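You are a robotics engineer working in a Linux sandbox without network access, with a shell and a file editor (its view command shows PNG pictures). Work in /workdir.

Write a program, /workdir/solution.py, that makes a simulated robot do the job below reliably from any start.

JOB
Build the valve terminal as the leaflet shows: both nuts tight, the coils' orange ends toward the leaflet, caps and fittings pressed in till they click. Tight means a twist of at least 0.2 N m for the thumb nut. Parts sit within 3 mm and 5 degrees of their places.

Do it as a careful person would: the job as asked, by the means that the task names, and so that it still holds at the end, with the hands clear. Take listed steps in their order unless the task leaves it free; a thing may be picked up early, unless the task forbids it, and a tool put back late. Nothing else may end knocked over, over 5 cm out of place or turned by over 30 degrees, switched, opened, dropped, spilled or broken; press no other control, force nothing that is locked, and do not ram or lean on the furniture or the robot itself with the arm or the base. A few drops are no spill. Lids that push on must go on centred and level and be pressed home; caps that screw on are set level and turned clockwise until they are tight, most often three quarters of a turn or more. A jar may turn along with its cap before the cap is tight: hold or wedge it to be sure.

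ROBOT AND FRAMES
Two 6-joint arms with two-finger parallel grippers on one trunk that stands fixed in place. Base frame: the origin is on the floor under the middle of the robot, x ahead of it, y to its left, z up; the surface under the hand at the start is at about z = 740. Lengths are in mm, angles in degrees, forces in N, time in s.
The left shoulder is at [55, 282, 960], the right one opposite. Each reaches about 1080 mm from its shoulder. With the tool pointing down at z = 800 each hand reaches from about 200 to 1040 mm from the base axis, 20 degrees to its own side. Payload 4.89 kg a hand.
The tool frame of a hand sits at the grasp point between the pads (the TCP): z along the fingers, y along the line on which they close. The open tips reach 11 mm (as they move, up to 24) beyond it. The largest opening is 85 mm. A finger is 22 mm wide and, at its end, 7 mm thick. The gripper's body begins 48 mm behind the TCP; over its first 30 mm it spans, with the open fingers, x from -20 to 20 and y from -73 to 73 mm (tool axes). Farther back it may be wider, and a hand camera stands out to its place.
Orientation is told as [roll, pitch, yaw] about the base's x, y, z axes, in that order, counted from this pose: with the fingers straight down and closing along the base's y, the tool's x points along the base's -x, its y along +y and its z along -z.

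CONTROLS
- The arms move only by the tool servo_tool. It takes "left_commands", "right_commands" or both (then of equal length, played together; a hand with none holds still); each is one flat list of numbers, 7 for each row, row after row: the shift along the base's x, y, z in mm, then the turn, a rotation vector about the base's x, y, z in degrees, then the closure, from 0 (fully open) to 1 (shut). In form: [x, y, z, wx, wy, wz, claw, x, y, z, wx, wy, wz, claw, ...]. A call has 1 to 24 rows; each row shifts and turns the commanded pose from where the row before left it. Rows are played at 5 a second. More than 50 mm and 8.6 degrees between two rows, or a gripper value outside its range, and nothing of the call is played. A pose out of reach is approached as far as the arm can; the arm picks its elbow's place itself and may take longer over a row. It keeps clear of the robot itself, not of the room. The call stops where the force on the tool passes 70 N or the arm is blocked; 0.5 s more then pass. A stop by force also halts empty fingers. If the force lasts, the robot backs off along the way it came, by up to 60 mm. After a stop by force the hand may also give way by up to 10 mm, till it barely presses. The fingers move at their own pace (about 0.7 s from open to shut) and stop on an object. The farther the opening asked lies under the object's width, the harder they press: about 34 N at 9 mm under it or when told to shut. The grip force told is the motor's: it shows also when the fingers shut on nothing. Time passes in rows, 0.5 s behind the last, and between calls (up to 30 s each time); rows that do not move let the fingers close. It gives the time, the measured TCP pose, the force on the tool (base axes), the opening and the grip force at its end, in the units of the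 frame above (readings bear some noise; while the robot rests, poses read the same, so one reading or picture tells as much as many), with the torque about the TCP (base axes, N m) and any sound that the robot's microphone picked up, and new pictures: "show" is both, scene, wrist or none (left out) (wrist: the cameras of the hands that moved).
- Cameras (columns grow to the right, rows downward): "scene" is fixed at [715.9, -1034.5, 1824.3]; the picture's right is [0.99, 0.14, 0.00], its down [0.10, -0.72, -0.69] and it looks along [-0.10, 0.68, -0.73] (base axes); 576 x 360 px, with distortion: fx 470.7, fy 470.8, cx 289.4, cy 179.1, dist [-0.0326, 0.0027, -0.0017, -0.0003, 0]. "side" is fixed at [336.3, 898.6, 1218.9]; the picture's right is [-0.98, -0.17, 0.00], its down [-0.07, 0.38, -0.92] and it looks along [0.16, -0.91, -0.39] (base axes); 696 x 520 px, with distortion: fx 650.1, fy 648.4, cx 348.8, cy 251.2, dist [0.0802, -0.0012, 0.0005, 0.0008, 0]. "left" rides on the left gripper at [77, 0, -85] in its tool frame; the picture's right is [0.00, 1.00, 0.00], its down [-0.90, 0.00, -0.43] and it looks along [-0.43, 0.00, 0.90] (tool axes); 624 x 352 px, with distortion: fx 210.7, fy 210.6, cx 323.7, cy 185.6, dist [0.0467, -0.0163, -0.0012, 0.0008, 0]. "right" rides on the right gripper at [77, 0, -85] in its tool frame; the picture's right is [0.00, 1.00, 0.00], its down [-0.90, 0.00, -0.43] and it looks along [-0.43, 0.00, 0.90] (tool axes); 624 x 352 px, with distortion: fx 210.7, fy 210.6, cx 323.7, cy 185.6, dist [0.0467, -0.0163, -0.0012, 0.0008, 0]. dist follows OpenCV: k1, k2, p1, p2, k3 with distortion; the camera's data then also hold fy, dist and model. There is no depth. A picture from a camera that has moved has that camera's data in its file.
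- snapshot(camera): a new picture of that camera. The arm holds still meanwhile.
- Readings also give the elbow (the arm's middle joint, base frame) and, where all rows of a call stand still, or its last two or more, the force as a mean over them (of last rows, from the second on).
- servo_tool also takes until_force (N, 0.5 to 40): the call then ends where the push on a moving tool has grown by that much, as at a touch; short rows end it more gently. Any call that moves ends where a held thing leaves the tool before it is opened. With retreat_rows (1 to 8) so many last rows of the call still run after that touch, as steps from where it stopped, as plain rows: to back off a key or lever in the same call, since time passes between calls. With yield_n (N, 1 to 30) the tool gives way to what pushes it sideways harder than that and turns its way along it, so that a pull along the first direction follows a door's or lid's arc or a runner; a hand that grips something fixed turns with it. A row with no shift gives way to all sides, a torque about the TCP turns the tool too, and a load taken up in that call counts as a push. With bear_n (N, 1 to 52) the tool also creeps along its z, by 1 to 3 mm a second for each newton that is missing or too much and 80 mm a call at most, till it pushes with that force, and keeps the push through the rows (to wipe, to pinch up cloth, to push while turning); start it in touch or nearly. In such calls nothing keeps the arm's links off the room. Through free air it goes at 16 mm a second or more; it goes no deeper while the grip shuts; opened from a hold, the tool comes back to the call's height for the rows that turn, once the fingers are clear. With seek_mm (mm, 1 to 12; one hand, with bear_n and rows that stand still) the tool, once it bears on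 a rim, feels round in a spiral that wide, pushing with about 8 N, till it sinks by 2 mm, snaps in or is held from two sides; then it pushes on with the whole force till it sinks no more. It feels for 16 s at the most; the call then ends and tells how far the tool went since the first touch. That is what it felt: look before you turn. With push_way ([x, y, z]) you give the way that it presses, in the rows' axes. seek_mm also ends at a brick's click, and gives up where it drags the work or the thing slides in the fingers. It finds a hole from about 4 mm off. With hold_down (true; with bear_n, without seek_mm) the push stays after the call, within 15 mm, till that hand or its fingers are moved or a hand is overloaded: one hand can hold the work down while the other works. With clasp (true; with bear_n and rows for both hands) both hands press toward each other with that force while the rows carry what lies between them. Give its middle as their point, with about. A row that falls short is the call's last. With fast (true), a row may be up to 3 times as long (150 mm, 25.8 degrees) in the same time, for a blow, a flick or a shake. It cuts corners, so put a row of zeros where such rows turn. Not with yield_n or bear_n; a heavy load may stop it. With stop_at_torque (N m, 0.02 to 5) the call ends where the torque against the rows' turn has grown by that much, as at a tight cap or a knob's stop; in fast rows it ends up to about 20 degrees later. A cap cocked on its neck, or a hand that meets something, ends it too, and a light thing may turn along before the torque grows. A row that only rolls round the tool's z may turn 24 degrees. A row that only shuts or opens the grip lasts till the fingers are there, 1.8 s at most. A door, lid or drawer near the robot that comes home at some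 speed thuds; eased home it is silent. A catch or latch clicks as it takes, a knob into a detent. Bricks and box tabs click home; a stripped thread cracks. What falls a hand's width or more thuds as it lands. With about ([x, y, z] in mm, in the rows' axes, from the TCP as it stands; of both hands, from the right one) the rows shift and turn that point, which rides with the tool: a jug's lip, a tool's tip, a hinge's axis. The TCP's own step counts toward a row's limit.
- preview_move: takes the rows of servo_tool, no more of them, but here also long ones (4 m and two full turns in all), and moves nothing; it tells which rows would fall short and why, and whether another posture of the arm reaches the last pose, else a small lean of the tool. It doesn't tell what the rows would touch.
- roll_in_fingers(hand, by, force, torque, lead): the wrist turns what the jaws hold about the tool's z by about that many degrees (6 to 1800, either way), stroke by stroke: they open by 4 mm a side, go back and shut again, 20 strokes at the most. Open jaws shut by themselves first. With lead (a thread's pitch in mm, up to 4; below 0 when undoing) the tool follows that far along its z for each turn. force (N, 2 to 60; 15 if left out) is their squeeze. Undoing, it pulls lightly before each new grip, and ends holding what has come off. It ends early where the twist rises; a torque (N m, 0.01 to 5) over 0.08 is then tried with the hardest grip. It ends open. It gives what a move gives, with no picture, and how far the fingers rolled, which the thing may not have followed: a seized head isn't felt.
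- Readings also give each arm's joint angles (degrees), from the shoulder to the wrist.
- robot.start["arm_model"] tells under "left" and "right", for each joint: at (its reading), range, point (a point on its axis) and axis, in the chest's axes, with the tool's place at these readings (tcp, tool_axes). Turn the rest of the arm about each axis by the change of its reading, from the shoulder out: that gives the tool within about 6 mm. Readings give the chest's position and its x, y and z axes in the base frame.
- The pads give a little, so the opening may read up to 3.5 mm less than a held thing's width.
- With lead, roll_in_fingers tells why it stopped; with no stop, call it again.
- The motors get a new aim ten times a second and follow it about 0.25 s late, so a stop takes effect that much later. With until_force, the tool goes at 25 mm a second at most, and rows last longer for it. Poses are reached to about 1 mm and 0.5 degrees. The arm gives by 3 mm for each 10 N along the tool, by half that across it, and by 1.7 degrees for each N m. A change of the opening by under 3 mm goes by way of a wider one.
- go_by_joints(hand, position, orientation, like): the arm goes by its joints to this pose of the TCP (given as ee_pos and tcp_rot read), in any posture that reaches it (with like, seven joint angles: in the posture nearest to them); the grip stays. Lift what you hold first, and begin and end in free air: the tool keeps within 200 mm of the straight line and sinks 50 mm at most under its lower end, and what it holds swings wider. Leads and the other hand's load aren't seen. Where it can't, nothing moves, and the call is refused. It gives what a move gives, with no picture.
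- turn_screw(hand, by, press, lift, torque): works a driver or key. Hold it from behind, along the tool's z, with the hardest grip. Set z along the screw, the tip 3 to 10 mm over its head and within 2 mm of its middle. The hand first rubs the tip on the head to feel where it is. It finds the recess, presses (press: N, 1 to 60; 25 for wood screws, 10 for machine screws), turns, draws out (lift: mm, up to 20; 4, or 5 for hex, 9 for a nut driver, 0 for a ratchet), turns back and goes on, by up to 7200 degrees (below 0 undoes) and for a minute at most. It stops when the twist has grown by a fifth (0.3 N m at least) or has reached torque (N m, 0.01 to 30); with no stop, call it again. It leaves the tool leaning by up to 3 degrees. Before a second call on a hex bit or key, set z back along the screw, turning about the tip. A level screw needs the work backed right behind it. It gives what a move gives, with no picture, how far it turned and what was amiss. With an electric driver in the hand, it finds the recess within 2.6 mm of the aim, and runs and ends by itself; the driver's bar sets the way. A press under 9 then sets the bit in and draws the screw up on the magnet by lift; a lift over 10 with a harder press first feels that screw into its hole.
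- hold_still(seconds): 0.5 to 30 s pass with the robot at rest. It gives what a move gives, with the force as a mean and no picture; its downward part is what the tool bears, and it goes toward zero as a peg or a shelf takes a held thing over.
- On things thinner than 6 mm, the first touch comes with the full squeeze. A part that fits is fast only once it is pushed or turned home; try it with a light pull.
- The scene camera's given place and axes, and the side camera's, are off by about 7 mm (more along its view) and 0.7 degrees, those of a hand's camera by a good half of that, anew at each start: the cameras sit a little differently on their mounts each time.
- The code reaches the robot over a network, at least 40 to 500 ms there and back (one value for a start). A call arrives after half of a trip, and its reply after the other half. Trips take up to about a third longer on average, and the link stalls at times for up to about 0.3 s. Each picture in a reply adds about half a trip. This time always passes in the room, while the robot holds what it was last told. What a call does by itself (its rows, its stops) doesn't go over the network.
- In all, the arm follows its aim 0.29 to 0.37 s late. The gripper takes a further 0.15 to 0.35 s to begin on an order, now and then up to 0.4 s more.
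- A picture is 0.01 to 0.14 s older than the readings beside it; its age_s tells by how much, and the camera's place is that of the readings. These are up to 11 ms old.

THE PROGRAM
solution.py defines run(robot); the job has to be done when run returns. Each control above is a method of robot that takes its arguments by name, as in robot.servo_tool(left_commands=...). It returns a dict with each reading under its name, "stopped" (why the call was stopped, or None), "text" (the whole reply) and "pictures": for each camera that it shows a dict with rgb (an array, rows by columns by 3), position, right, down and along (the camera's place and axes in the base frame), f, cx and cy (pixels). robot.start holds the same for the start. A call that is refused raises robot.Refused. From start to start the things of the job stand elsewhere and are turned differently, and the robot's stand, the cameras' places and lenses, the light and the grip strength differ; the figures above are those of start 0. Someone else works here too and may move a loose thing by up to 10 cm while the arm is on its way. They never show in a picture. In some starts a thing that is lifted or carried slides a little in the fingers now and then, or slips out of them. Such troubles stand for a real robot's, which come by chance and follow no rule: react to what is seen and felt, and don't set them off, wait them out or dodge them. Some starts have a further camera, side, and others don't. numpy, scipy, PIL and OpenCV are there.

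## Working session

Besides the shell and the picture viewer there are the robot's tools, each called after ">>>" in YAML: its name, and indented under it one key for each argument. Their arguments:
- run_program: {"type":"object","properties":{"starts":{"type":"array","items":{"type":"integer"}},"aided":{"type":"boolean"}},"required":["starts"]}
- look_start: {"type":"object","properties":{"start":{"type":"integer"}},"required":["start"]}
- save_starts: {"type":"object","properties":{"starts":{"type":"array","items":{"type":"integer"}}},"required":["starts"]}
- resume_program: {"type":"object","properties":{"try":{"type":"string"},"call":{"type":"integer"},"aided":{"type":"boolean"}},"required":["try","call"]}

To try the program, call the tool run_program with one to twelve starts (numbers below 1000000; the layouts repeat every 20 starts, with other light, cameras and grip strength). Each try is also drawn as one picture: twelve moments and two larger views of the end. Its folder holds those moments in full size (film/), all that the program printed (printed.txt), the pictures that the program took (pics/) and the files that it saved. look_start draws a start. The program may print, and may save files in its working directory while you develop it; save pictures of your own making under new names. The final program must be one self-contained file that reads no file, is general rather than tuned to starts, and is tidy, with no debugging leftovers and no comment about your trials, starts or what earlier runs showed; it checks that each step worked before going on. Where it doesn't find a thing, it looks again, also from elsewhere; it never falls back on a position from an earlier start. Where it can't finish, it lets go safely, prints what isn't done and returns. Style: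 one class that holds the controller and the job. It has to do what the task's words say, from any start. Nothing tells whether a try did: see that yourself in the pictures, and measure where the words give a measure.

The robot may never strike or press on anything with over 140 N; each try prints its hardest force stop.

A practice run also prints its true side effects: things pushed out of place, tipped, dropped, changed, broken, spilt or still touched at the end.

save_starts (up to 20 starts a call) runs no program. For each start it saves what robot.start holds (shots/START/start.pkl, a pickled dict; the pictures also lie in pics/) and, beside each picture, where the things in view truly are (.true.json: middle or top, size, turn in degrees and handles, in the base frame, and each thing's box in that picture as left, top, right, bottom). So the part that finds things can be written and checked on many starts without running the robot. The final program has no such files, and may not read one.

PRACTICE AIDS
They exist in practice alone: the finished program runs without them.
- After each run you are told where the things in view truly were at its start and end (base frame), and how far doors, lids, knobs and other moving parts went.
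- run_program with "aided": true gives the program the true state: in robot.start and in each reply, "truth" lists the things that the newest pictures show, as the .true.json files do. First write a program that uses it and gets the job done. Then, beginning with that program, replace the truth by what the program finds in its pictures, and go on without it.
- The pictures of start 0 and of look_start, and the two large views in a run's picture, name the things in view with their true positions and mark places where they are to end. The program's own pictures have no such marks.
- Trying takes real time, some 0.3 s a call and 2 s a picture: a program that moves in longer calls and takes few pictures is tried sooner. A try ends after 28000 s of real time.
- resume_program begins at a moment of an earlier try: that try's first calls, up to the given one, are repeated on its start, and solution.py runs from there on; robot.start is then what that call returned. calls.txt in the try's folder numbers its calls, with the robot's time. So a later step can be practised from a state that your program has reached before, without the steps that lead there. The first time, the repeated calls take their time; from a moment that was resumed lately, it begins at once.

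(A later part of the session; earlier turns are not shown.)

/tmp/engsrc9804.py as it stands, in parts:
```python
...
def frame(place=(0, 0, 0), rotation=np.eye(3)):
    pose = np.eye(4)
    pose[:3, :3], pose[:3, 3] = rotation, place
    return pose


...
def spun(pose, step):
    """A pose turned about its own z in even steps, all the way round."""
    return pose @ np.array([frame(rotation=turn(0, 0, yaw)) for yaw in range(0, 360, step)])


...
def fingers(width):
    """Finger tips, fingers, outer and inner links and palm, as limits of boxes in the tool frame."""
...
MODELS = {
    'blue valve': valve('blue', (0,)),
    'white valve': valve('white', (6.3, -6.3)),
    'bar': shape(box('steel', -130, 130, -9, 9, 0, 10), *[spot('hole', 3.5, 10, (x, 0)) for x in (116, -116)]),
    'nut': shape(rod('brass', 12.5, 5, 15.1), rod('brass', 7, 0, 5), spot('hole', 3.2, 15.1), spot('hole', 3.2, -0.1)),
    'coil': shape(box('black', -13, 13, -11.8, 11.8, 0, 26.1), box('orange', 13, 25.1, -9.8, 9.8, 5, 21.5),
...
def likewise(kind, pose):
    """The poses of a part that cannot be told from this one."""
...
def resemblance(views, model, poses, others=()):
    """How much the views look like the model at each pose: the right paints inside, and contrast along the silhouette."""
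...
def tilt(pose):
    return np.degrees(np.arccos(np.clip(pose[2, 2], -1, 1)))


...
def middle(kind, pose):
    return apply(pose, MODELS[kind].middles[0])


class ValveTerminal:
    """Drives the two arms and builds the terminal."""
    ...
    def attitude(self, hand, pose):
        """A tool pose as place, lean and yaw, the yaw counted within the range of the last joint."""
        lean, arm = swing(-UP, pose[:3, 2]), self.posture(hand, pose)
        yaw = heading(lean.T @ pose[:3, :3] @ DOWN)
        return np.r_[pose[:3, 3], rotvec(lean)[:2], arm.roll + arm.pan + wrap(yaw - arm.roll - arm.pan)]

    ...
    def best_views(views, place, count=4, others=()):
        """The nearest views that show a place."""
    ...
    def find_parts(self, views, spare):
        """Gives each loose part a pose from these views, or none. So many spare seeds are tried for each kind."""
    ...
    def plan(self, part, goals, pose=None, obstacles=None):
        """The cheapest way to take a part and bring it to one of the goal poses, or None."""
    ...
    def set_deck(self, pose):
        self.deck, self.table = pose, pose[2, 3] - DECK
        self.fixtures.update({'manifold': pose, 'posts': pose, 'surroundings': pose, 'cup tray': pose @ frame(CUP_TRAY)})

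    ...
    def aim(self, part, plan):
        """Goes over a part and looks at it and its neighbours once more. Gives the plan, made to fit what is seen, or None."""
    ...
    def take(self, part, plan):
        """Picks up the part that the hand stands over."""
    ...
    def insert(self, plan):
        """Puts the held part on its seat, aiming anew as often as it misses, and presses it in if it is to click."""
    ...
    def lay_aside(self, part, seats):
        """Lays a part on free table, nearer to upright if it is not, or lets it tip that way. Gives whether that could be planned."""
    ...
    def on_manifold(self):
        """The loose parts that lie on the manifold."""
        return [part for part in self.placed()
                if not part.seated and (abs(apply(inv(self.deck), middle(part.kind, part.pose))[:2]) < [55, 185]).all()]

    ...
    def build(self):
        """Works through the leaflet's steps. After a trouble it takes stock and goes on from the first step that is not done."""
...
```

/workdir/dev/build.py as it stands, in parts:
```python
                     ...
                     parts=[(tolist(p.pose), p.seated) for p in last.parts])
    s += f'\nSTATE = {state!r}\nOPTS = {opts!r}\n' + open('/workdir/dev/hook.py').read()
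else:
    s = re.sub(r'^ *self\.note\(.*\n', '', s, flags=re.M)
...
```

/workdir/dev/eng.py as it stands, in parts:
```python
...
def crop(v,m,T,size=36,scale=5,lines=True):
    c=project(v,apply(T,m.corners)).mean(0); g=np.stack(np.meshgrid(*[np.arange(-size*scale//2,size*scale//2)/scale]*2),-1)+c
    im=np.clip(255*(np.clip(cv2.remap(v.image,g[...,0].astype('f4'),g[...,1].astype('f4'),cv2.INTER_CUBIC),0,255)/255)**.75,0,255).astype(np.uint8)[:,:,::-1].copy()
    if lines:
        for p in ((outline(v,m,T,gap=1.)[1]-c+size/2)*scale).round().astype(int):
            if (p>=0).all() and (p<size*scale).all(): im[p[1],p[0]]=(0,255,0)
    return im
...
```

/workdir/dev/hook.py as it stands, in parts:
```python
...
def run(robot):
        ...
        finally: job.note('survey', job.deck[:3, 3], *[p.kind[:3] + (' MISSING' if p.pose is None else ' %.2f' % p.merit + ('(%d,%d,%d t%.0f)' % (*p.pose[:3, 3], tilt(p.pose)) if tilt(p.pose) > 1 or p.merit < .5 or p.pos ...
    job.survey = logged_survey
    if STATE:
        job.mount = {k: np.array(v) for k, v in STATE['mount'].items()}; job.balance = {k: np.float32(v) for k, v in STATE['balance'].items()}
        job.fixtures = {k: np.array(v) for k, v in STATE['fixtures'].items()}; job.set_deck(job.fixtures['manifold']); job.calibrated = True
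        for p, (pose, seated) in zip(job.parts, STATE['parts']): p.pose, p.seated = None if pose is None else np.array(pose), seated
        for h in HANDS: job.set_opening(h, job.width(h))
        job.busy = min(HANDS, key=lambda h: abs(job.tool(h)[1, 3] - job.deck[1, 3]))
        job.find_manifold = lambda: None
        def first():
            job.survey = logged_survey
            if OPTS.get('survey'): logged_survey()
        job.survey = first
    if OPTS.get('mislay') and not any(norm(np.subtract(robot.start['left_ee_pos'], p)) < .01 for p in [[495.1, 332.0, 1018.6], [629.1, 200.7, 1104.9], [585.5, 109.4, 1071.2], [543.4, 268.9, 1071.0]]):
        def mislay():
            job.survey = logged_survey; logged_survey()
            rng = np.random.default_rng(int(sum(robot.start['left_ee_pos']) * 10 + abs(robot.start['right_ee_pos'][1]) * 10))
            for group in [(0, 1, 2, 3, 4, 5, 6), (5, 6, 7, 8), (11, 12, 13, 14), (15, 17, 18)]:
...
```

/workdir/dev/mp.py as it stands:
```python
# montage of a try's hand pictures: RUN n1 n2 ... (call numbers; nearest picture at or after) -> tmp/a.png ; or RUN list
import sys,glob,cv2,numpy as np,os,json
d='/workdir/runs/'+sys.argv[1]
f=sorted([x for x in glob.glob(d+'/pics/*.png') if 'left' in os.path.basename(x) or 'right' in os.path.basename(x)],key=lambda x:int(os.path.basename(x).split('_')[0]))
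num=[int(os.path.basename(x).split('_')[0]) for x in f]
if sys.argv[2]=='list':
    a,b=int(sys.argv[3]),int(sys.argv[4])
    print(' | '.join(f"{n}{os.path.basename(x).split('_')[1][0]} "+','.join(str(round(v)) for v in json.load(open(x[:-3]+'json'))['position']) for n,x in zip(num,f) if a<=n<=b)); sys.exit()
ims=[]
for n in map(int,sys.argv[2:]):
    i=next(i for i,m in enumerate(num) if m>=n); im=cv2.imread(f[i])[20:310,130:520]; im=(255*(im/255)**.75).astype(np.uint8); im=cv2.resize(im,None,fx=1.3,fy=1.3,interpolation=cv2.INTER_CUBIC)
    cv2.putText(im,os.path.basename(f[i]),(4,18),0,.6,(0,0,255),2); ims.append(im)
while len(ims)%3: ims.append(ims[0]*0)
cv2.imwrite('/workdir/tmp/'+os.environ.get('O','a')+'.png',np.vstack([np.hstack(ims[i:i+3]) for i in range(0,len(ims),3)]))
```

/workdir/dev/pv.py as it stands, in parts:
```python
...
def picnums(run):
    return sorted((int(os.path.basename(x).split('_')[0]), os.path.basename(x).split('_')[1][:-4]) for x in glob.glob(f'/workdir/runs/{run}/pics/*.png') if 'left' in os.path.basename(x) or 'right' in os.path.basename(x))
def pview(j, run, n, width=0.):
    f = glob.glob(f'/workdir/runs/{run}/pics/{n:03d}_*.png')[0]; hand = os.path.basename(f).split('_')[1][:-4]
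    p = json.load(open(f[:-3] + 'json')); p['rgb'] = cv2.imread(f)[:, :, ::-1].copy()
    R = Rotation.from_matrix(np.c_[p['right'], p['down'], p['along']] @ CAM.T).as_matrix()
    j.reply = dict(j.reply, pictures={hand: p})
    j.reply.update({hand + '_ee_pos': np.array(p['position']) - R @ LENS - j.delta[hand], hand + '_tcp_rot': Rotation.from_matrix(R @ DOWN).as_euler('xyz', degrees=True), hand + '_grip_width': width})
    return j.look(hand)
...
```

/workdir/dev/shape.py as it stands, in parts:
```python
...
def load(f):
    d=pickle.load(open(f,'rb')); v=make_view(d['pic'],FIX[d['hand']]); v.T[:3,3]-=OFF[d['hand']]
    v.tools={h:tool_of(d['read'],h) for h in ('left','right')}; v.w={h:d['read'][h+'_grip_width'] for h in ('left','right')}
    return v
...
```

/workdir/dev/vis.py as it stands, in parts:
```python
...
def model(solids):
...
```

```bash
cd /workdir && python3 dev/mp.py 024_start204 170 179 188 215 219 221; O=b python3 dev/mp.py 024_start206 88 96 104 106 109 119; cat runs/024_start204/printed.txt | head -20; cat runs/024_start206/printed.txt | head -20; sed -n 160,200p runs/024_start204/calls.txt | cut -c1-160
```

```text
Trouble: the blue valve slipped out of the fingers.
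Trouble: the bar slipped out of the fingers.
Trouble: the nut is not on its seat.
Trouble: the nut does not get tight.
Trouble: the nut does not get tight.
Trouble: the nut does not get tight.
Trouble: the nut does not get tight.
Trouble: the nut does not get tight.
Trouble: the nut does not get tight.
Trouble: the nut does not get tight.
Trouble: the nut does not get tight.
Giving up.
Not done: nut, coil, coil, coil, coil, cap, cap, cap, cap, silencer, silencer, gauge, green fitting.
Trouble: the blue valve slipped out of the fingers.
Trouble: no blue valve is to be seen.
Trouble: a move was stopped: stopped in row 7 (left hand): the held thing left the tool; the commanded pose is now the measured one.
Trouble: the bar does not go onto its seat.
Trouble: the bar does not go onto its seat.
Trouble: the bar does not go onto its seat.
Trouble: the bar does not go onto its seat.
Trouble: the bar does not go onto its seat.
Trouble: the bar does not go onto its seat.
Trouble: the bar does not go onto its seat.
Trouble: the bar does not go onto its seat.
Trouble: the bar does not go onto its seat.
Giving up.
Not done: bar, nut, nut, coil, coil, coil, coil, cap, cap, cap, cap, silencer, silencer, gauge, green fitting.
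160 531.9 s servo_tool
161 534.5 s servo_tool
162 535.6 s servo_tool
163 536.7 s servo_tool
164 539.0 s servo_tool
165 542.1 s servo_tool
166 543.6 s servo_tool
167 545.6 s servo_tool
168 549.5 s servo_tool
169 555.3 s servo_tool
170 556.6 s servo_tool
171 564.5 s servo_tool
172 565.6 s servo_tool
173 569.1 s servo_tool
174 570.6 s servo_tool
175 572.1 s servo_tool
176 574.2 s servo_tool
177 576.3 s servo_tool
178 577.9 s servo_tool
179 581.7 s servo_tool
180 585.6 s servo_tool
181 591.4 s servo_tool
182 593.0 s servo_tool
183 597.5 s servo_tool
184 601.0 s servo_tool
185 604.0 s servo_tool
186 609.9 s servo_tool
187 612.2 s servo_tool
188 616.4 s servo_tool
189 619.1 s servo_tool
190 621.0 s servo_tool
191 623.4 s servo_tool
192 625.7 s servo_tool
193 628.2 s servo_tool
194 630.8 s servo_tool
195 635.5 s servo_tool
196 639.0 s servo_tool
197 642.0 s servo_tool
198 647.8 s servo_tool
199 650.1 s servo_tool
200 654.3 s servo_tool
```

View /workdir/tmp/a.png

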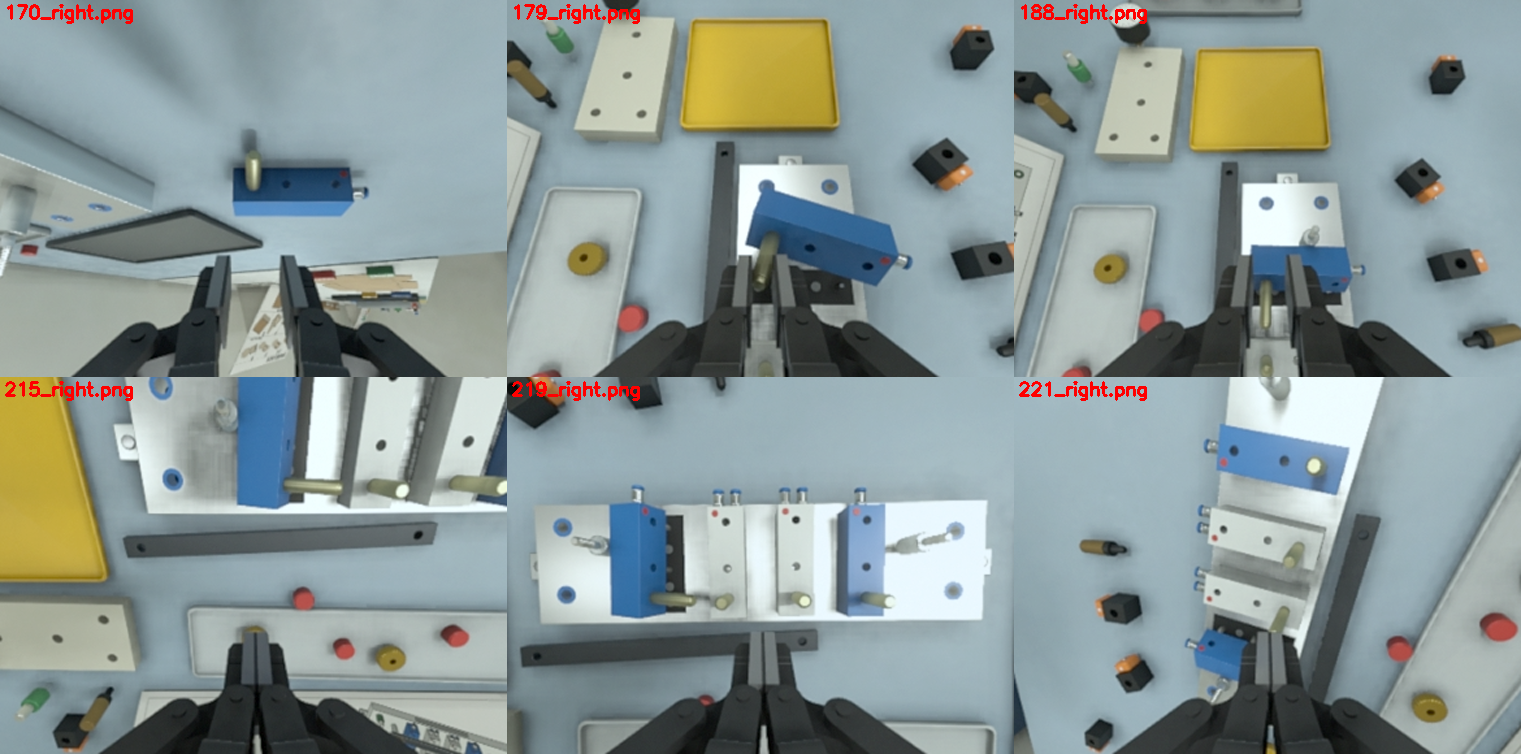

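View /workdir/tmp/b.png

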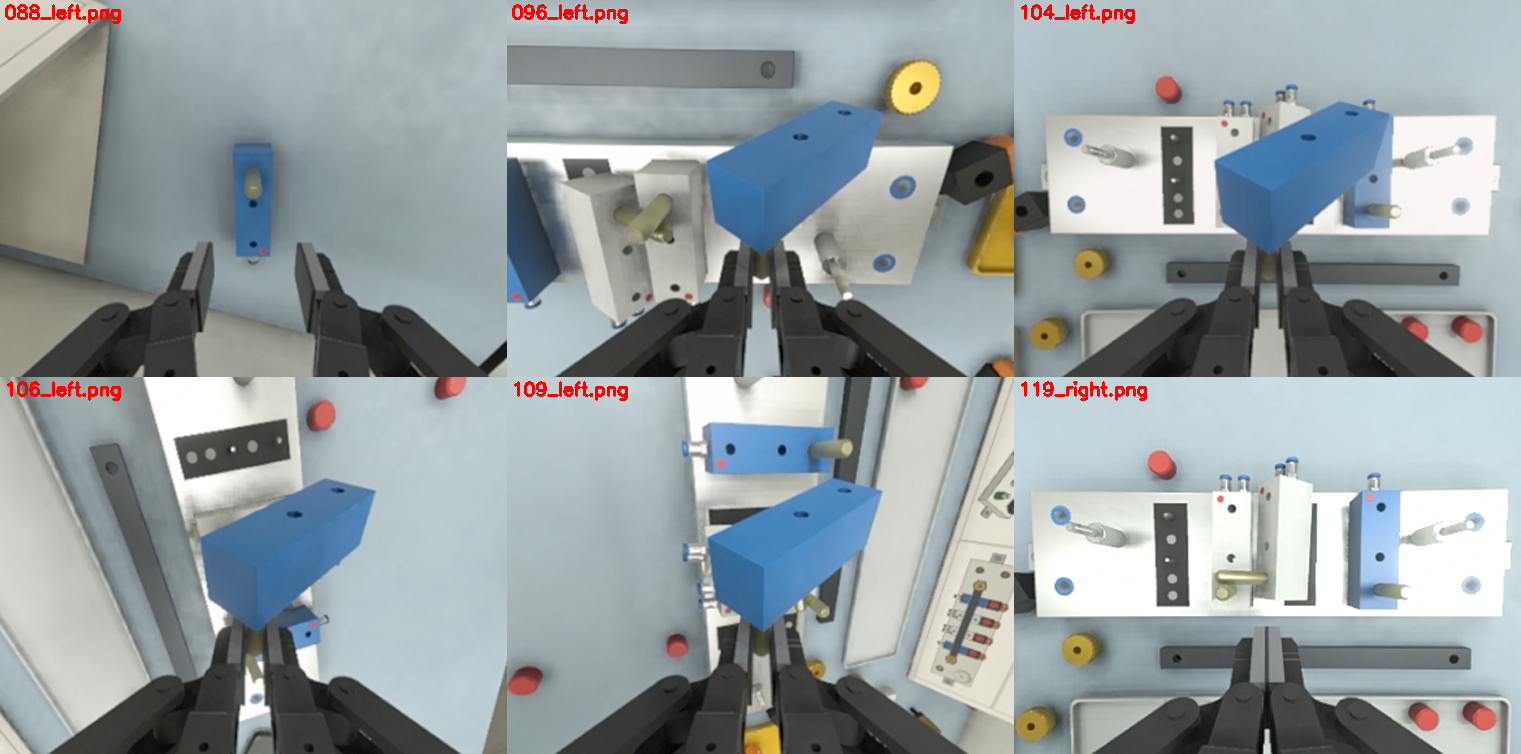

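```bash
cd /workdir && python3 - <<'E'
s=open('dev/build.py').read()
s=s.replace("""    s += f'\\nSTATE""","""    if 'job' in opts:   # resume with the first survey of a try without hook; `seated` parts are at their seats
        last = pickle.load(open(f'/workdir/tmp/job_{opts["job"]}.pkl', 'rb')); tolist = lambda x: None if x is None else x.tolist()
        k = int(opts.get('seated', 0))
        for p in last.parts[:k]: p.pose, p.seated = last.fixtures['manifold'] @ p.seat, True
        if 'held' in opts: last.parts[int(opts['held'])].pose = None
        state = dict(mount={k: tolist(v) for k, v in last.mount.items()}, balance={k: tolist(v) for k, v in last.balance.items()}, fixtures={k: tolist(v) for k, v in last.fixtures.items()},
                     parts=[(tolist(p.pose), p.seated) for p in last.parts])
    s += f'\\nSTATE""")
open('dev/build.py','w').write(s)
s=open('dev/hook.py').read()
s=s.replace("""        job.find_manifold = lambda: None
""","""        if 'held' in OPTS: job.last_held = job.parts[int(OPTS['held'])]; job.claw[job.busy] = 1.0
        job.find_manifold = lambda: None
""")
open('dev/hook.py','w').write(s)
E
cat > dev/t31.py <<'E'
# find_parts + plan on a survey of a try without hook: RUN first last seatedlist
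exec(open('/workdir/dev/pv.py').read())
run=sys.argv[1]; a,b=int(sys.argv[2]),int(sys.argv[3]); seated=[int(x) for x in sys.argv[4].split(',')]
S=pickle.load(open(f'/workdir/tmp/job_{run}.pkl','rb'))
st = pickle.load(open(f'/workdir/shots/{run.split("start")[1]}/start.pkl', 'rb')); j = ValveTerminal(NS(start=st))
j.mount,j.balance,j.fixtures,j.parts,j.delta=S.mount,S.balance,S.fixtures,S.parts,S.delta; j.set_deck(j.fixtures['manifold']); j.calibrated=True; j.busy='right'
V=[pview(j,run,n) for n,h in picnums(run) if a<=n<=b]
for i in seated: j.parts[i].pose,j.parts[i].seated=j.deck@j.parts[i].seat,True
for p in j.parts[:4]:
    if not p.seated: p.pose=j.deck@p.seat
t=time.time(); j.find_parts(V,5); print('%.0fs'%(time.time()-t))
for p in j.parts: 
    if not p.seated: print(p.kind,round(p.merit,2),None if p.pose is None else ((inv(j.deck)@p.pose)[:3,3].round(1),round(tilt(p.pose))))
pickle.dump((j.fixtures,j.parts),open(f'/workdir/tmp/st_{run}.pkl','wb'))
ims=[]
for p in j.on_manifold():
    for v in j.best_views(V,middle(p.kind,p.pose),3): ims.append(crop(v,MODELS[p.kind],p.pose,120,4))
    goals=likewise(p.kind,j.deck@p.seat); t=time.time(); pl=j.plan(p,goals); print(p.kind,'plan',pl and (round(pl.cost,1),pl.grasp.width,pl.hand,j.attitude(pl.hand,pl.pick).round()),'%.0fs'%(time.time()-t))
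    got=[]; j.take=j.aim=lambda p,plan: plan; j.set_down=lambda plan: got.append(plan); t=time.time()
    print('aside',j.lay_aside(p,goals),got and (round(got[0].cost,1),got[0].grasp.width,round(tilt(got[0].goal)),j.attitude(got[0].hand,got[0].pick).round()),'%.0fs'%(time.time()-t))
if ims: cv2.imwrite(f'/workdir/tmp/{os.environ.get("O","a")}.png',np.vstack([np.hstack(ims[i:i+3]) for i in range(0,len(ims)-2,3)]))
E
export OMP_NUM_THREADS=1; python3 dev/t31.py 024_start204 215 243 0,1,2; cat tmp/o1.txt
```

```text
59s
blue valve 0.68 (array([  -1.7, -104.5,   12.4]), 67)
bar 0.83 (array([ 73.6, -79.7, -24. ]), 0)
nut 0.8 (array([169.8, -97.8, -19.9]), 0)
nut 0.79 (array([192.4,  38.6, -19.9]), 0)
coil 0.85 (array([-148.6,  -96.8,  -23.9]), 0)
coil 0.84 (array([-194.2, -321.8,  -23.9]), 0)
coil 0.79 (array([-134. , -188.3,  -23.9]), 0)
coil 0.72 (array([ 296.9, -310.3,  -23.9]), 0)
cap 0.81 (array([183.8,  -8.3, -19.9]), 0)
cap 0.81 (array([168. ,  96.1, -19.9]), 0)
cap 0.75 (array([268.4, 236.1, -23.9]), 0)
cap 0.74 (array([128.8, -52.6, -23.9]), 0)
silencer 0.69 (array([-145.9,  -31.2,  -16.1]), 90)
silencer 0.68 (array([ 245.4, -261.2,  -24. ]), 0)
gauge 0.55 (array([ 182. , -383.8,  -24. ]), 0)
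green fitting 0.63 (array([ 238. , -326.2,  -24. ]), 0)
blue valve plan (21.9, 9.001666666666665, 'right', array([ 574., -219.,  811.,  -22.,    2.,   88.])) 2s
aside True (17.7, 9.001666666666665, 0, array([ 574., -219.,  811.,  -22.,    2.,   88.])) 8s
0 blue valve r1:t90(5)>ok18 r2:t90(6)>ok12 r3:t90(4)>ok18 r4:ok11 r5:ok14 12s
3 blue valve r1:ok21 r2:t90(5)>t0(10)>ok4 r3:ok18 r4:ok11 r5:t0(10)>ok4 27s
4 bar r1:t45(10)>ok3 8s
5 nut r1:ok12 r2:t105(11)>ok12 5s
7 coil r1:ok15 r2:t90(12)>ok13 r3:ok14 r4:ok11 r5:ok12 6s
8 coil r1:ok32 r2:t90(12)>ok32 r3:ok22 r4:ok11 r5:ok18 5s
10 coil r1:ok13 r2:t90(12)>ok15 r3:ok14 r4:ok11 r5:ok13 5s
11 cap r1:ok21 r2:t105(9)>ok21 4s
12 cap r1:ok21 r2:t105(9)>ok21 5s
14 cap r1:ok21 r2:t105(9)>ok24 4s
15 silencer r1:ok13 r2:t90(12)>ok18 12s
16 silencer r1:ok12 r2:t90(12)>ok18 13s
```

```bash
cd /workdir && export OMP_NUM_THREADS=1; python3 dev/mp.py 024_start206 list 130 262; O=b python3 dev/t31.py 024_start206 223 258 0,2; cat tmp/o1.txt | tail -3; cat src/a_geom.py | grep -n "def " 
```

```text
130r 423,-430,998 | 131r 425,-186,998 | 132r 614,-21,974 | 134r 695,-91,974 | 136r 694,47,974 | 138l 665,70,973 | 140l 744,3,972 | 142l 742,139,972 | 143l 662,117,973 | 144l 742,50,975 | 147l 742,184,971 | 148l 612,-33,983 | 150l 641,-96,969 | 151l 633,-86,973 | 153l 524,35,958 | 154l 656,88,998 | 155l 787,257,997 | 156l 788,379,998 | 158l 606,359,998 | 159l 420,338,997 | 160l 423,93,998 | 162r 622,-27,983 | 163r 649,36,968 | 164r 644,26,974 | 167r 535,-96,960 | 168r 666,-150,998 | 169r 795,-319,998 | 170r 797,-439,998 | 171r 616,-419,998 | 172r 431,-398,998 | 173r 429,-155,998 | 176l 663,70,973 | 177l 744,4,972 | 179l 744,139,973 | 180l 549,-103,982 | 182l 574,-169,968 | 183l 571,-159,972 | 185l 461,-38,961 | 186l 592,15,999 | 187l 721,185,997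 | 188l 723,304,999 | 189l 544,286,997 | 190l 356,266,998 | 191l 358,20,997 | 194r 581,-19,990 | 195r 614,45,969 | 196r 609,33,973 | 198r 501,-85,962 | 199r 632,-140,997 | 200r 761,-310,999 | 201r 762,-432,998 | 202r 581,-411,999 | 204r 396,-390,998 | 205r 397,-145,999 | 206r 455,-148,973 | 208r 535,-217,973 | 210r 535,-80,973 | 211r 651,-549,1001 | 212r 740,-618,994 | 214r 746,-482,988 | 216l 664,72,974 | 217l 743,3,972 | 220l 743,141,972 | 223l 613,-58,982 | 224l 640,-124,967 | 225l 635,-110,973 | 227l 527,7,961 | 228l 658,62,997 | 229l 787,232,998 | 230l 787,351,998 | 231l 607,332,997 | 234l 615,-60,982 | 235l 640,-122,970 | 237l 634,-112,972 | 239l 527,6,958 | 240l 658,61,997 | 241l 788,232,998 | 242l 788,351,997 | 243l 607,331,998 | 244l 423,312,998 | 245l 422,65,998 | 247r 615,-62,982 | 248r 641,4,970 | 249r 637,-8,972 | 252r 528,-126,961 | 253r 659,-180,997 | 254r 789,-352,996 | 255r 789,-472,998 | 256r 609,-450,999 | 257r 424,-432,999 | 258r 423,-186,997 | 261l 714,311,973 | 262l 748,251,973
77s
white valve 0.42 (array([-6.7, 22.2, 10.8]), 57)
blue valve 0 None
bar 0.84 (array([ 86.1,  38.5, -24. ]), 0)
nut 0.79 (array([  76.8, -156.1,  -23.9]), 0)
nut 0.73 (array([ 139.8, -195.7,  -23.9]), 0)
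coil 0.8 (array([-102.5, -380. ,  -23.9]), 0)
coil 0.76 (array([-171.1, -293.9,  -23.9]), 0)
coil 0.62 (array([ -13.4, -277.6,  -19.9]), 0)
coil 0.61 (array([  30.2, -201.1,  -23.9]), 0)
cap 0.78 (array([-74.9, -86.6, -23.9]), 0)
cap 0.78 (array([-190.8,  -92.3,  -23.9]), 0)
cap 0.49 (array([135. , 130.4, -19.9]), 0)
cap 0.43 (array([132.7, 176.1, -19.9]), 0)
silencer 0.79 (array([ 278.6, -300.8,  -24. ]), 0)
silencer 0.68 (array([ 346.5, -271.1,  -24. ]), 0)
gauge 0.75 (array([ 179.9, -396. ,  -24. ]), 0)
green fitting 0.74 (array([ 291.5, -429.9,  -24. ]), 0)
white valve plan None 2s
aside True (16.3, 28.1, 90, array([591., -34., 807., -33.,   1.,  -2.])) 8s
16 silencer r1:ok12 r2:t90(12)>ok18 13s
17 gauge r1:ok10 r2:t90(10)>ok12 12s
18 green fitting r1:ok20 r2:t90(11)>ok20 8s
23:def turn(*vector):
27:def rotvec(rotation):
31:def frame(place=(0, 0, 0), rotation=np.eye(3)):
37:def twist(vector):
41:def raised(pose, height):
45:def spun(pose, step):
50:def apply(pose, points):
55:def unit(vectors):
59:def wrap(angle):
63:def swing(start, end):
69:def heading(pose):
73:def box(paint, x0, x1, y0, y1, z0, z1):
78:def rod(paint, radius, z0, z1, at=(0, 0), top=None, along_x=False, sides=20):
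85:def spot(paint, radius, z, at=(0, 0)):
89:def shape(*solids):
113:def cast(model, pose, origin, directions):
124:def project(view, points):
135:def sample(image, pixels):
140:def tip_reach(width):
```

View /workdir/tmp/b.png

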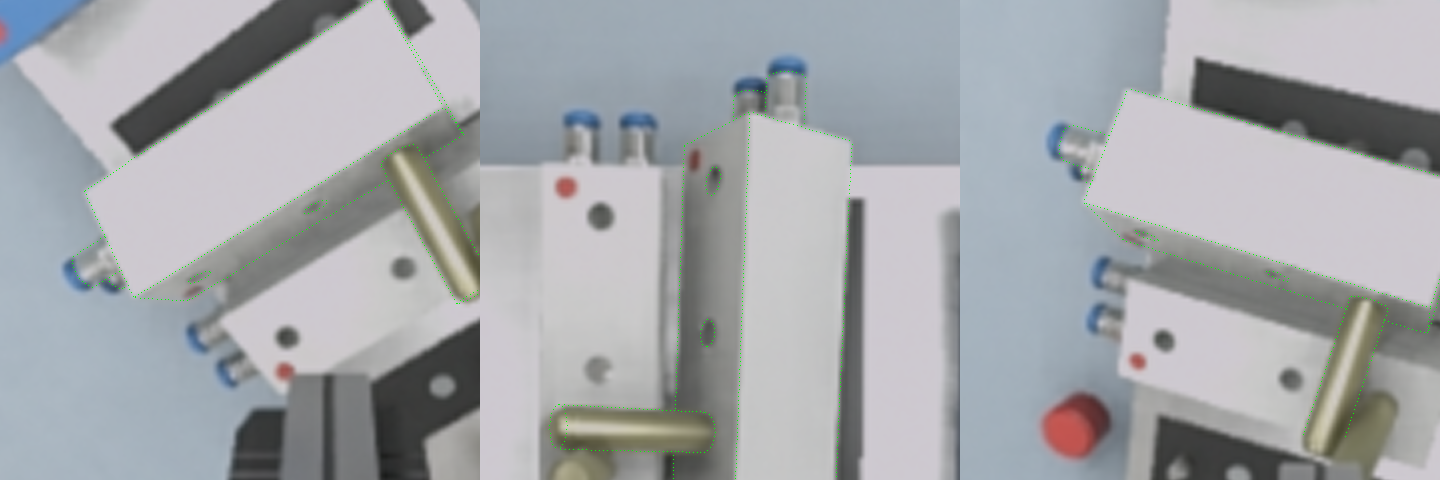

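```bash
cd /workdir && cat src/c_see.py; sed -n 1,60p src/a_geom.py
```

```text
def shown(view, pixels):
    """Whether pixels lie in the picture and are not behind the hand."""
    if not hasattr(view, 'open'):
        return np.ones(pixels.shape[:-1], bool)
    index = np.clip(np.rint(pixels), 0, np.array(view.open.shape[::-1]) - 1).astype(int)
    return view.open[index[..., 1], index[..., 0]] > 0


def outline(view, model, pose, others=(), gap=1.5):
    """Points on the edges of a model that a view shows, their pixels, outward normals in the picture and solids."""
    eye = view.pose[:3, 3]
    front = (model.normals @ ((eye - pose[:3, 3]) @ pose[:3, :3]) > model.offsets)[model.faces]
    seen = (front[:, 0] != front[:, 1]) | (front.all(1) & model.sharp)
    edges = np.flatnonzero(np.where(model.flat[model.owner], (model.tier < 2) & front[:, 1], seen))
    ends = apply(pose, model.corners)[model.ends[edges]]
    lengths = np.minimum(norm(project(view, ends[:, 1]) - project(view, ends[:, 0]), axis=1), 700)
    run = np.r_[0, np.cumsum(lengths)]
    stations = np.arange(gap / 2, run[-1], gap)
    index = np.searchsorted(run, stations, 'right') - 1
    along, owner = (ends[:, 1] - ends[:, 0])[index], model.owner[edges[index]]
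    points = ends[index, 0] + along * ((stations - run[index]) / lengths[index])[:, None]
    pixels, directions = project(view, points), unit(points - eye)
    depth = cast(model, pose, eye, directions)
    depth[np.arange(len(owner)), owner] = np.inf
    depth[:, model.flat] = np.inf
    depth = np.hstack([depth, *[cast(*other, eye, directions) for other in others]]).min(1)
    keep = shown(view, pixels) & (depth > norm(points - eye, axis=1) - 0.3)
    points, pixels, along, owner = points[keep], pixels[keep], along[keep], owner[keep]
    normal = unit(project(view, points + along * 1e-3) - pixels)[:, ::-1] * [1, -1]
    normal *= np.sign(((pixels - project(view, apply(pose, model.middles[owner]))) * normal).sum(1) + 1e-9)[:, None]
    return points, pixels, normal, owner


def edge_misses(view, model, pose, reach, others=()):
    """For each outline point: how a shift of it moves its picture, how far off the nearest true edge is, and how clear that is."""
    points, pixels, normal, owner = outline(view, model, pose, others)
    if not len(points):
        return points, points, np.zeros(0), np.zeros(0)
    steps = np.arange(-reach - 1, reach + 1.01, 0.5)
    profile = sample(view.image, pixels[:, None] + normal[:, None] * steps[:, None])
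    slope = profile[:, 2:] - profile[:, :-2]
    sign = np.array([EDGE_SIGN.get(paint, 0) for paint in model.paints])[owner, None]
    slope = np.where(sign == 0, norm(slope, axis=2), slope.sum(2) * sign * 0.58)
    peaks = (slope[:, 1:-1] >= slope[:, :-2]) & (slope[:, 1:-1] > slope[:, 2:])
    best = np.argmax(np.where(peaks, slope[:, 1:-1], 0) * np.exp(-(steps[2:-2] / reach) ** 2), 1)
    row = np.arange(len(best))
    before, peak, after = (slope[row, best + k] for k in range(3))
    miss = steps[best + 2] + 0.25 * np.clip((before - after) / np.minimum(before - 2 * peak + after, -1e-6), -1, 1)
    pull = np.stack([((project(view, points + 0.01 * axis) - pixels) * normal).sum(1) * 100 for axis in np.eye(3)], 1)
    return points, pull, miss, peaks[row, best] * np.maximum(peak, 0) ** 2 / (peak ** 2 + 64)


def levers(pose, points, pull):
    """How the pictures of points move with a shift and a turn of a frame."""
    pull = pull @ pose[:3, :3]
    return np.c_[pull, np.radians(np.cross(apply(inv(pose), points), pull))]


def robust_step(matrix, miss, weight, scale, slack, drift):
    """Least squares that discounts outliers and keeps the whole drift within about the slack; also the share of edges met."""
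    step, prior = np.zeros(len(drift)), np.diag(1 / np.square(slack, dtype=float))
    for _ in range(6):
        trust = weight / (1 + ((matrix @ step - miss) / scale) ** 2)
        step = np.linalg.solve(matrix.T @ (matrix * trust[:, None]) + prior, matrix.T @ (trust * miss) - prior @ drift)
    return step, (weight * np.exp(-((matrix @ step - miss) / 0.7) ** 2)).sum() / max(len(miss), 1)


def fit(views, model, pose, slack, others=(), reaches=(4, 3, 2, 1.5), axes=None):
    """Draws a model onto the edges in the views. The slack counts along and about the given axes, by default the base's."""
    pivot = frame(apply(pose, model.middles[0])) if axes is None else axes
    held, drift, quality = inv(pivot) @ pose, np.zeros(6), 0.0
    for reach in reaches:
        points, pull, miss, weight = map(np.concatenate, zip(*[edge_misses(view, model, pivot @ held, reach, others) for view in views]))
        step, quality = robust_step(levers(pivot, points, pull), miss, weight, reach / 4, slack, drift)
        pivot, drift = pivot @ twist(step), drift + step
    return pivot @ held, quality


def resemblance(views, model, poses, others=()):
    """How much the views look like the model at each pose: the right paints inside, and contrast along the silhouette."""
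    if not hasattr(model, 'stencils'):
        model.stencils = stencils(model)
    sheet = model.stencils
    body, rim = slice(sheet.body), slice(sheet.body, sheet.body + sheet.rim)
    sums = np.zeros((4, len(poses)))
    for view in views:
        eye = view.pose[:3, 3]
        towards = eye - apply(poses, sheet.middle[None])[:, 0]
        index = (np.einsum('pji,pj->pi', poses[:, :3, :3], towards) @ sheet.directions.T).argmax(1)
        points = apply(poses, sheet.places[index])
        pixels = project(view, points)
        colours, seen = sample(view.image, pixels), shown(view, pixels)
        for other in others:
            met = cast(*other, eye, unit(points - eye).reshape(-1, 3)).min(1).reshape(seen.shape)
            seen &= (met > norm(points - eye, axis=2) - 3) | (np.arange(seen.shape[1]) >= rim.stop)
        like = likeness(colours, sheet.paints[index])
        inner, outer = colours[:, rim], colours[:, rim.stop:]
        contrast = 1 - np.exp(-(norm(inner - outer, axis=2) / (0.06 * norm(inner + outer, axis=2) + 6)) ** 2)
        border = contrast * (0.4 + 0.6 * like[:, rim]) * (1 - 0.25 * like[:, rim.stop:])
        astride = seen[:, rim] & seen[:, rim.stop:]
        terms = (like * seen)[:, body], seen[:, body], border * astride, astride
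        sums += np.array([term.mean(1) for term in terms]) / norm(towards, axis=1) ** 2
    doubt = 0.08 / min(norm(view.pose[:3, 3] - poses[0, :3, 3]) for view in views) ** 2
    return sums[0] / (sums[1] + doubt) * (0.2 + 0.8 * sums[2] / (sums[3] + doubt))


def merit(views, kind, pose, share, others=()):
    """How sure it is that a thing is at a pose, given the share of its edges that were met."""
    value = resemblance(views, MODELS[kind], pose[None], others)[0] * (0.35 + share)
    if kind in MARKS:
        marked, plain, radius, limit = MARKS[kind]
        agreement = []
        for place, opposite in ((marked, plain), (plain, marked)):
            points, contrasts = apply(pose, np.add(place, [[0, 0, 0], [0, radius, 0], [0, -radius, 0]])), []
            for view in views:
                pixels, towards = project(view, points), view.pose[:3, 3] - points[0]
                facing = unit(towards) @ unit(points[0] - apply(pose, opposite))
                if shown(view, pixels).all() and facing > max(0.5, norm(towards) / limit):
                    centre, *beside = sample(view.image, pixels[None])[0]
                    contrasts.append(min(norm(centre - colour) / norm(centre + colour + 10) for colour in beside))
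            if contrasts:
                agreement.append(abs((place is marked) - np.exp(-(np.mean(contrasts) / 0.08) ** 2)))
        value *= 0.5 + 0.5 * np.mean(agreement or [pose[2, 2] > -0.8])
    return value


def read_dial(views, pose):
    """By how much a gauge's needle is turned from where the leaflet shows it, or None if the dial is not in view."""
    angles, radii = np.radians(np.arange(360))[:, None], np.arange(6, 13)
    points = apply(pose, np.stack(np.broadcast_arrays(np.cos(angles) * radii, np.sin(angles) * radii, 46.3), -1))
    redness = np.zeros(360)
    for view in views:
        pixels = project(view, points)
        if unit(view.pose[:3, 3] - points[0, 0]) @ pose[:3, 2] > 0.5:
            colours = sample(view.image, pixels)
            redness += ((colours[..., 0] - colours[..., 1]) * shown(view, pixels)).mean(1) / norm(view.pose[:3, 3] - points[0, 0])
    redness = sum(np.roll(redness, shift) for shift in range(-4, 5))
    return redness.argmax() - NEEDLE if redness.any() else None


def restings(kind):
    """Turns that put a thing on each side that it can rest on."""
    upturned = turn(0, -VALVE_SLOPE * ('valve' in kind), 0) @ turn(180, 0, 0)
    sides = [np.eye(3), turn(90, 0, 0), upturned, turn(-90, 0, 0), turn(0, 90, 0), turn(0, -90, 0)]
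    return sides[:1 if kind in FURNITURE else 2 if kind == 'bar' else 3 if kind in ROUND else 6]


def lookalikes(kind, pose):
    """Other poses in which a part's body fills the same room; in the first it is turned over."""
    waist = frame(WAISTS[kind] * UP)
    turns = product((0, 180) if 'valve' in kind else (0,), (180, 0) if kind in ROUND else (180, 90, 270, 0))
    return [pose @ waist @ frame(rotation=turn(0, 0, yaw) @ turn(roll, 0, 0)) @ inv(waist) for yaw, roll in turns if yaw or roll]


def tilt(pose):
    return np.degrees(np.arccos(np.clip(pose[2, 2], -1, 1)))


def lowest(kind, poses):
    return apply(poses, MODELS[kind].corners)[..., 2].min(-1)


def middle(kind, pose):
    return apply(pose, MODELS[kind].middles[0])
"""Builds the valve terminal: finds the parts with the hand cameras, plans grasps clear of the room, seats and checks them."""
from collections import defaultdict
from contextlib import suppress
from functools import lru_cache
from itertools import product
from types import SimpleNamespace as NS

import cv2
import numpy as np
from numpy.linalg import inv, norm
from scipy.ndimage import maximum_filter1d
from scipy.spatial import KDTree
from scipy.spatial.transform import Rotation

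HANDS = ('left', 'right')
SIDE, OTHER = {'left': 1, 'right': -1}, {'left': 'right', 'right': 'left'}
DOWN = np.diag([-1.0, 1.0, -1.0])
UP = np.array([0.0, 0.0, 1.0])
FULL_WIDTH, TABLE_HEIGHT = 85.3, 740.0
LENS = np.array([77.0, 0.0, -85.0])


def turn(*vector):
    return Rotation.from_rotvec(vector, degrees=True).as_matrix()


def rotvec(rotation):
    return Rotation.from_matrix(rotation).as_rotvec(degrees=True)


def frame(place=(0, 0, 0), rotation=np.eye(3)):
    pose = np.eye(4)
    pose[:3, :3], pose[:3, 3] = rotation, place
    return pose


def twist(vector):
    return frame(vector[:3], turn(*vector[3:]))


def raised(pose, height):
    return frame((0, 0, height)) @ pose


def spun(pose, step):
    """A pose turned about its own z in even steps, all the way round."""
    return pose @ np.array([frame(rotation=turn(0, 0, yaw)) for yaw in range(0, 360, step)])


def apply(pose, points):
    """Points carried by one pose, or by each of a stack of poses."""
    return np.asarray(points) @ np.swapaxes(pose[..., :3, :3], -1, -2) + (pose[:, None, :3, 3] if pose.ndim == 3 else pose[:3, 3])


def unit(vectors):
    return vectors / (norm(vectors, axis=-1, keepdims=True) + 1e-12)


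def wrap(angle):
    return (angle + 180) % 360 - 180
```

```bash
cd /workdir && python3 - <<'E'
import sys; sys.path.insert(0,'dev'); from sub import sub
sub('h_', """        model, pose = MODELS[kind], view.tool @ load.grip
        axes =""", """        model, pose = MODELS[kind], view.tool @ load.grip
        if by_tube(kind, load.width):
            turned = spun(pose @ frame(model.middles[1]), 3) @ frame(-model.middles[1])
            pose = turned[resemblance([view], model, turned).argmax()]
        axes =""")
sub('h_', """            plan = plan and self.aim(slot, plan)
            if plan:
                self.take(slot, plan)
                return self.insert(plan)
""", """            plan = plan and not by_tube(kind, plan.grasp.width) and self.aim(slot, plan)
            if plan:
                self.take(slot, plan)
                return self.insert(plan)
""")
sub('b_', """@lru_cache(None)
def grasps(kind):""", """def by_tube(kind, width):
    \"\"\"Whether a grip of this width is on a valve's tube, about which the valve can turn in the fingers.\"\"\"
    return 'valve' in kind and width < 15


@lru_cache(None)
def grasps(kind):""")
E
python3 dev/build.py dev job=024_start206 seated=3 held=3 survey=1 until=5 limit=1500; sed -n 88,100p runs/024_start206/calls.txt
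```

```text
1867 lines
88 263.5 s servo_tool
89 265.8 s servo_tool
90 268.2 s servo_tool
91 270.8 s servo_tool
92 274.3 s servo_tool
93 278.1 s servo_tool
94 281.7 s servo_tool
95 284.7 s servo_tool
96 290.4 s servo_tool
97 292.7 s servo_tool
98 296.8 s servo_tool
99 299.6 s servo_tool
100 301.6 s servo_tool
```

>>> resume_program:
  try: "024_start206"
  call: 96

```text
start 206: the program ran to its end; ended at 1299 s after 205 calls; force stops 0; side effects: vt valve0 on the floor; picture: runs/026_start206/film.png
truly, at the start (base frame, mm): blue solenoid valve middle [929.0, 257.0, 772.0], turned 110.0 degrees; solenoid coil middle [433.0, -355.0, 753.0], turned -102.0 degrees; white solenoid valve middle [497.0, 304.0, 776.0], turned -123.0 degrees; solenoid coil middle [631.0, -266.0, 753.0], turned -149.0 degrees; white solenoid valve middle [631.0, 296.0, 776.0], turned -123.0 degrees; solenoid coil middle [500.0, -444.0, 753.0], turned -130.0 degrees; blue solenoid valve middle [595.0, 240.0, 776.0], turned -123.0 degrees; solenoid coil middle [588.0, -333.0, 757.0], turned -40.0 degrees; clamp bar middle [684.0, -22.0, 745.0], turned -90.0 degrees; red coil cap middle [731.0, 116.0, 751.0], turned 52.0 degrees; red coil cap middle [523.0, -147.0, 747.0], turned 165.0 degrees; red coil cap middle [733.0, 70.0, 751.0], turned 52.0 degrees; red coil cap middle [408.0, -152.0, 747.0], turned -50.0 degrees; thumb nut middle [675.0, -216.0, 747.0], turned 91.0 degrees; thumb nut middle [738.0, -256.0, 747.0], turned 79.0 degrees; exhaust silencer middle [944.0, -331.0, 765.0], turned 134.0 degrees
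truly, at the end (base frame, mm): blue solenoid valve middle [136.0, 283.0, 13.0], turned -39.0 degrees; solenoid coil middle [433.0, -355.0, 753.0], turned -102.0 degrees; white solenoid valve middle [463.0, -28.0, 753.0], turned 64.0 degrees; solenoid coil middle [631.0, -266.0, 753.0], turned -149.0 degrees; white solenoid valve middle [592.0, -85.0, 796.0], turned -91.0 degrees; solenoid coil middle [500.0, -444.0, 753.0], turned -130.0 degrees; blue solenoid valve middle [592.0, 15.0, 796.0], turned -90.0 degrees; solenoid coil middle [588.0, -333.0, 757.0], turned -40.0 degrees; clamp bar middle [684.0, -22.0, 745.0], turned -90.0 degrees; red coil cap middle [731.0, 116.0, 751.0], turned 52.0 degrees; red coil cap middle [523.0, -147.0, 747.0], turned 165.0 degrees; red coil cap middle [733.0, 70.0, 751.0], turned 52.0 degrees; red coil cap middle [408.0, -152.0, 747.0], turned -50.0 degrees; thumb nut middle [675.0, -216.0, 747.0], turned 91.0 degrees; thumb nut middle [738.0, -256.0, 747.0], turned 79.0 degrees; exhaust silencer middle [944.0, -331.0, 765.0], turned 134.0 degrees
Trouble: the white valve is no longer on its seat.
Trouble: the white valve slipped out of the fingers.
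DEV STOP
```

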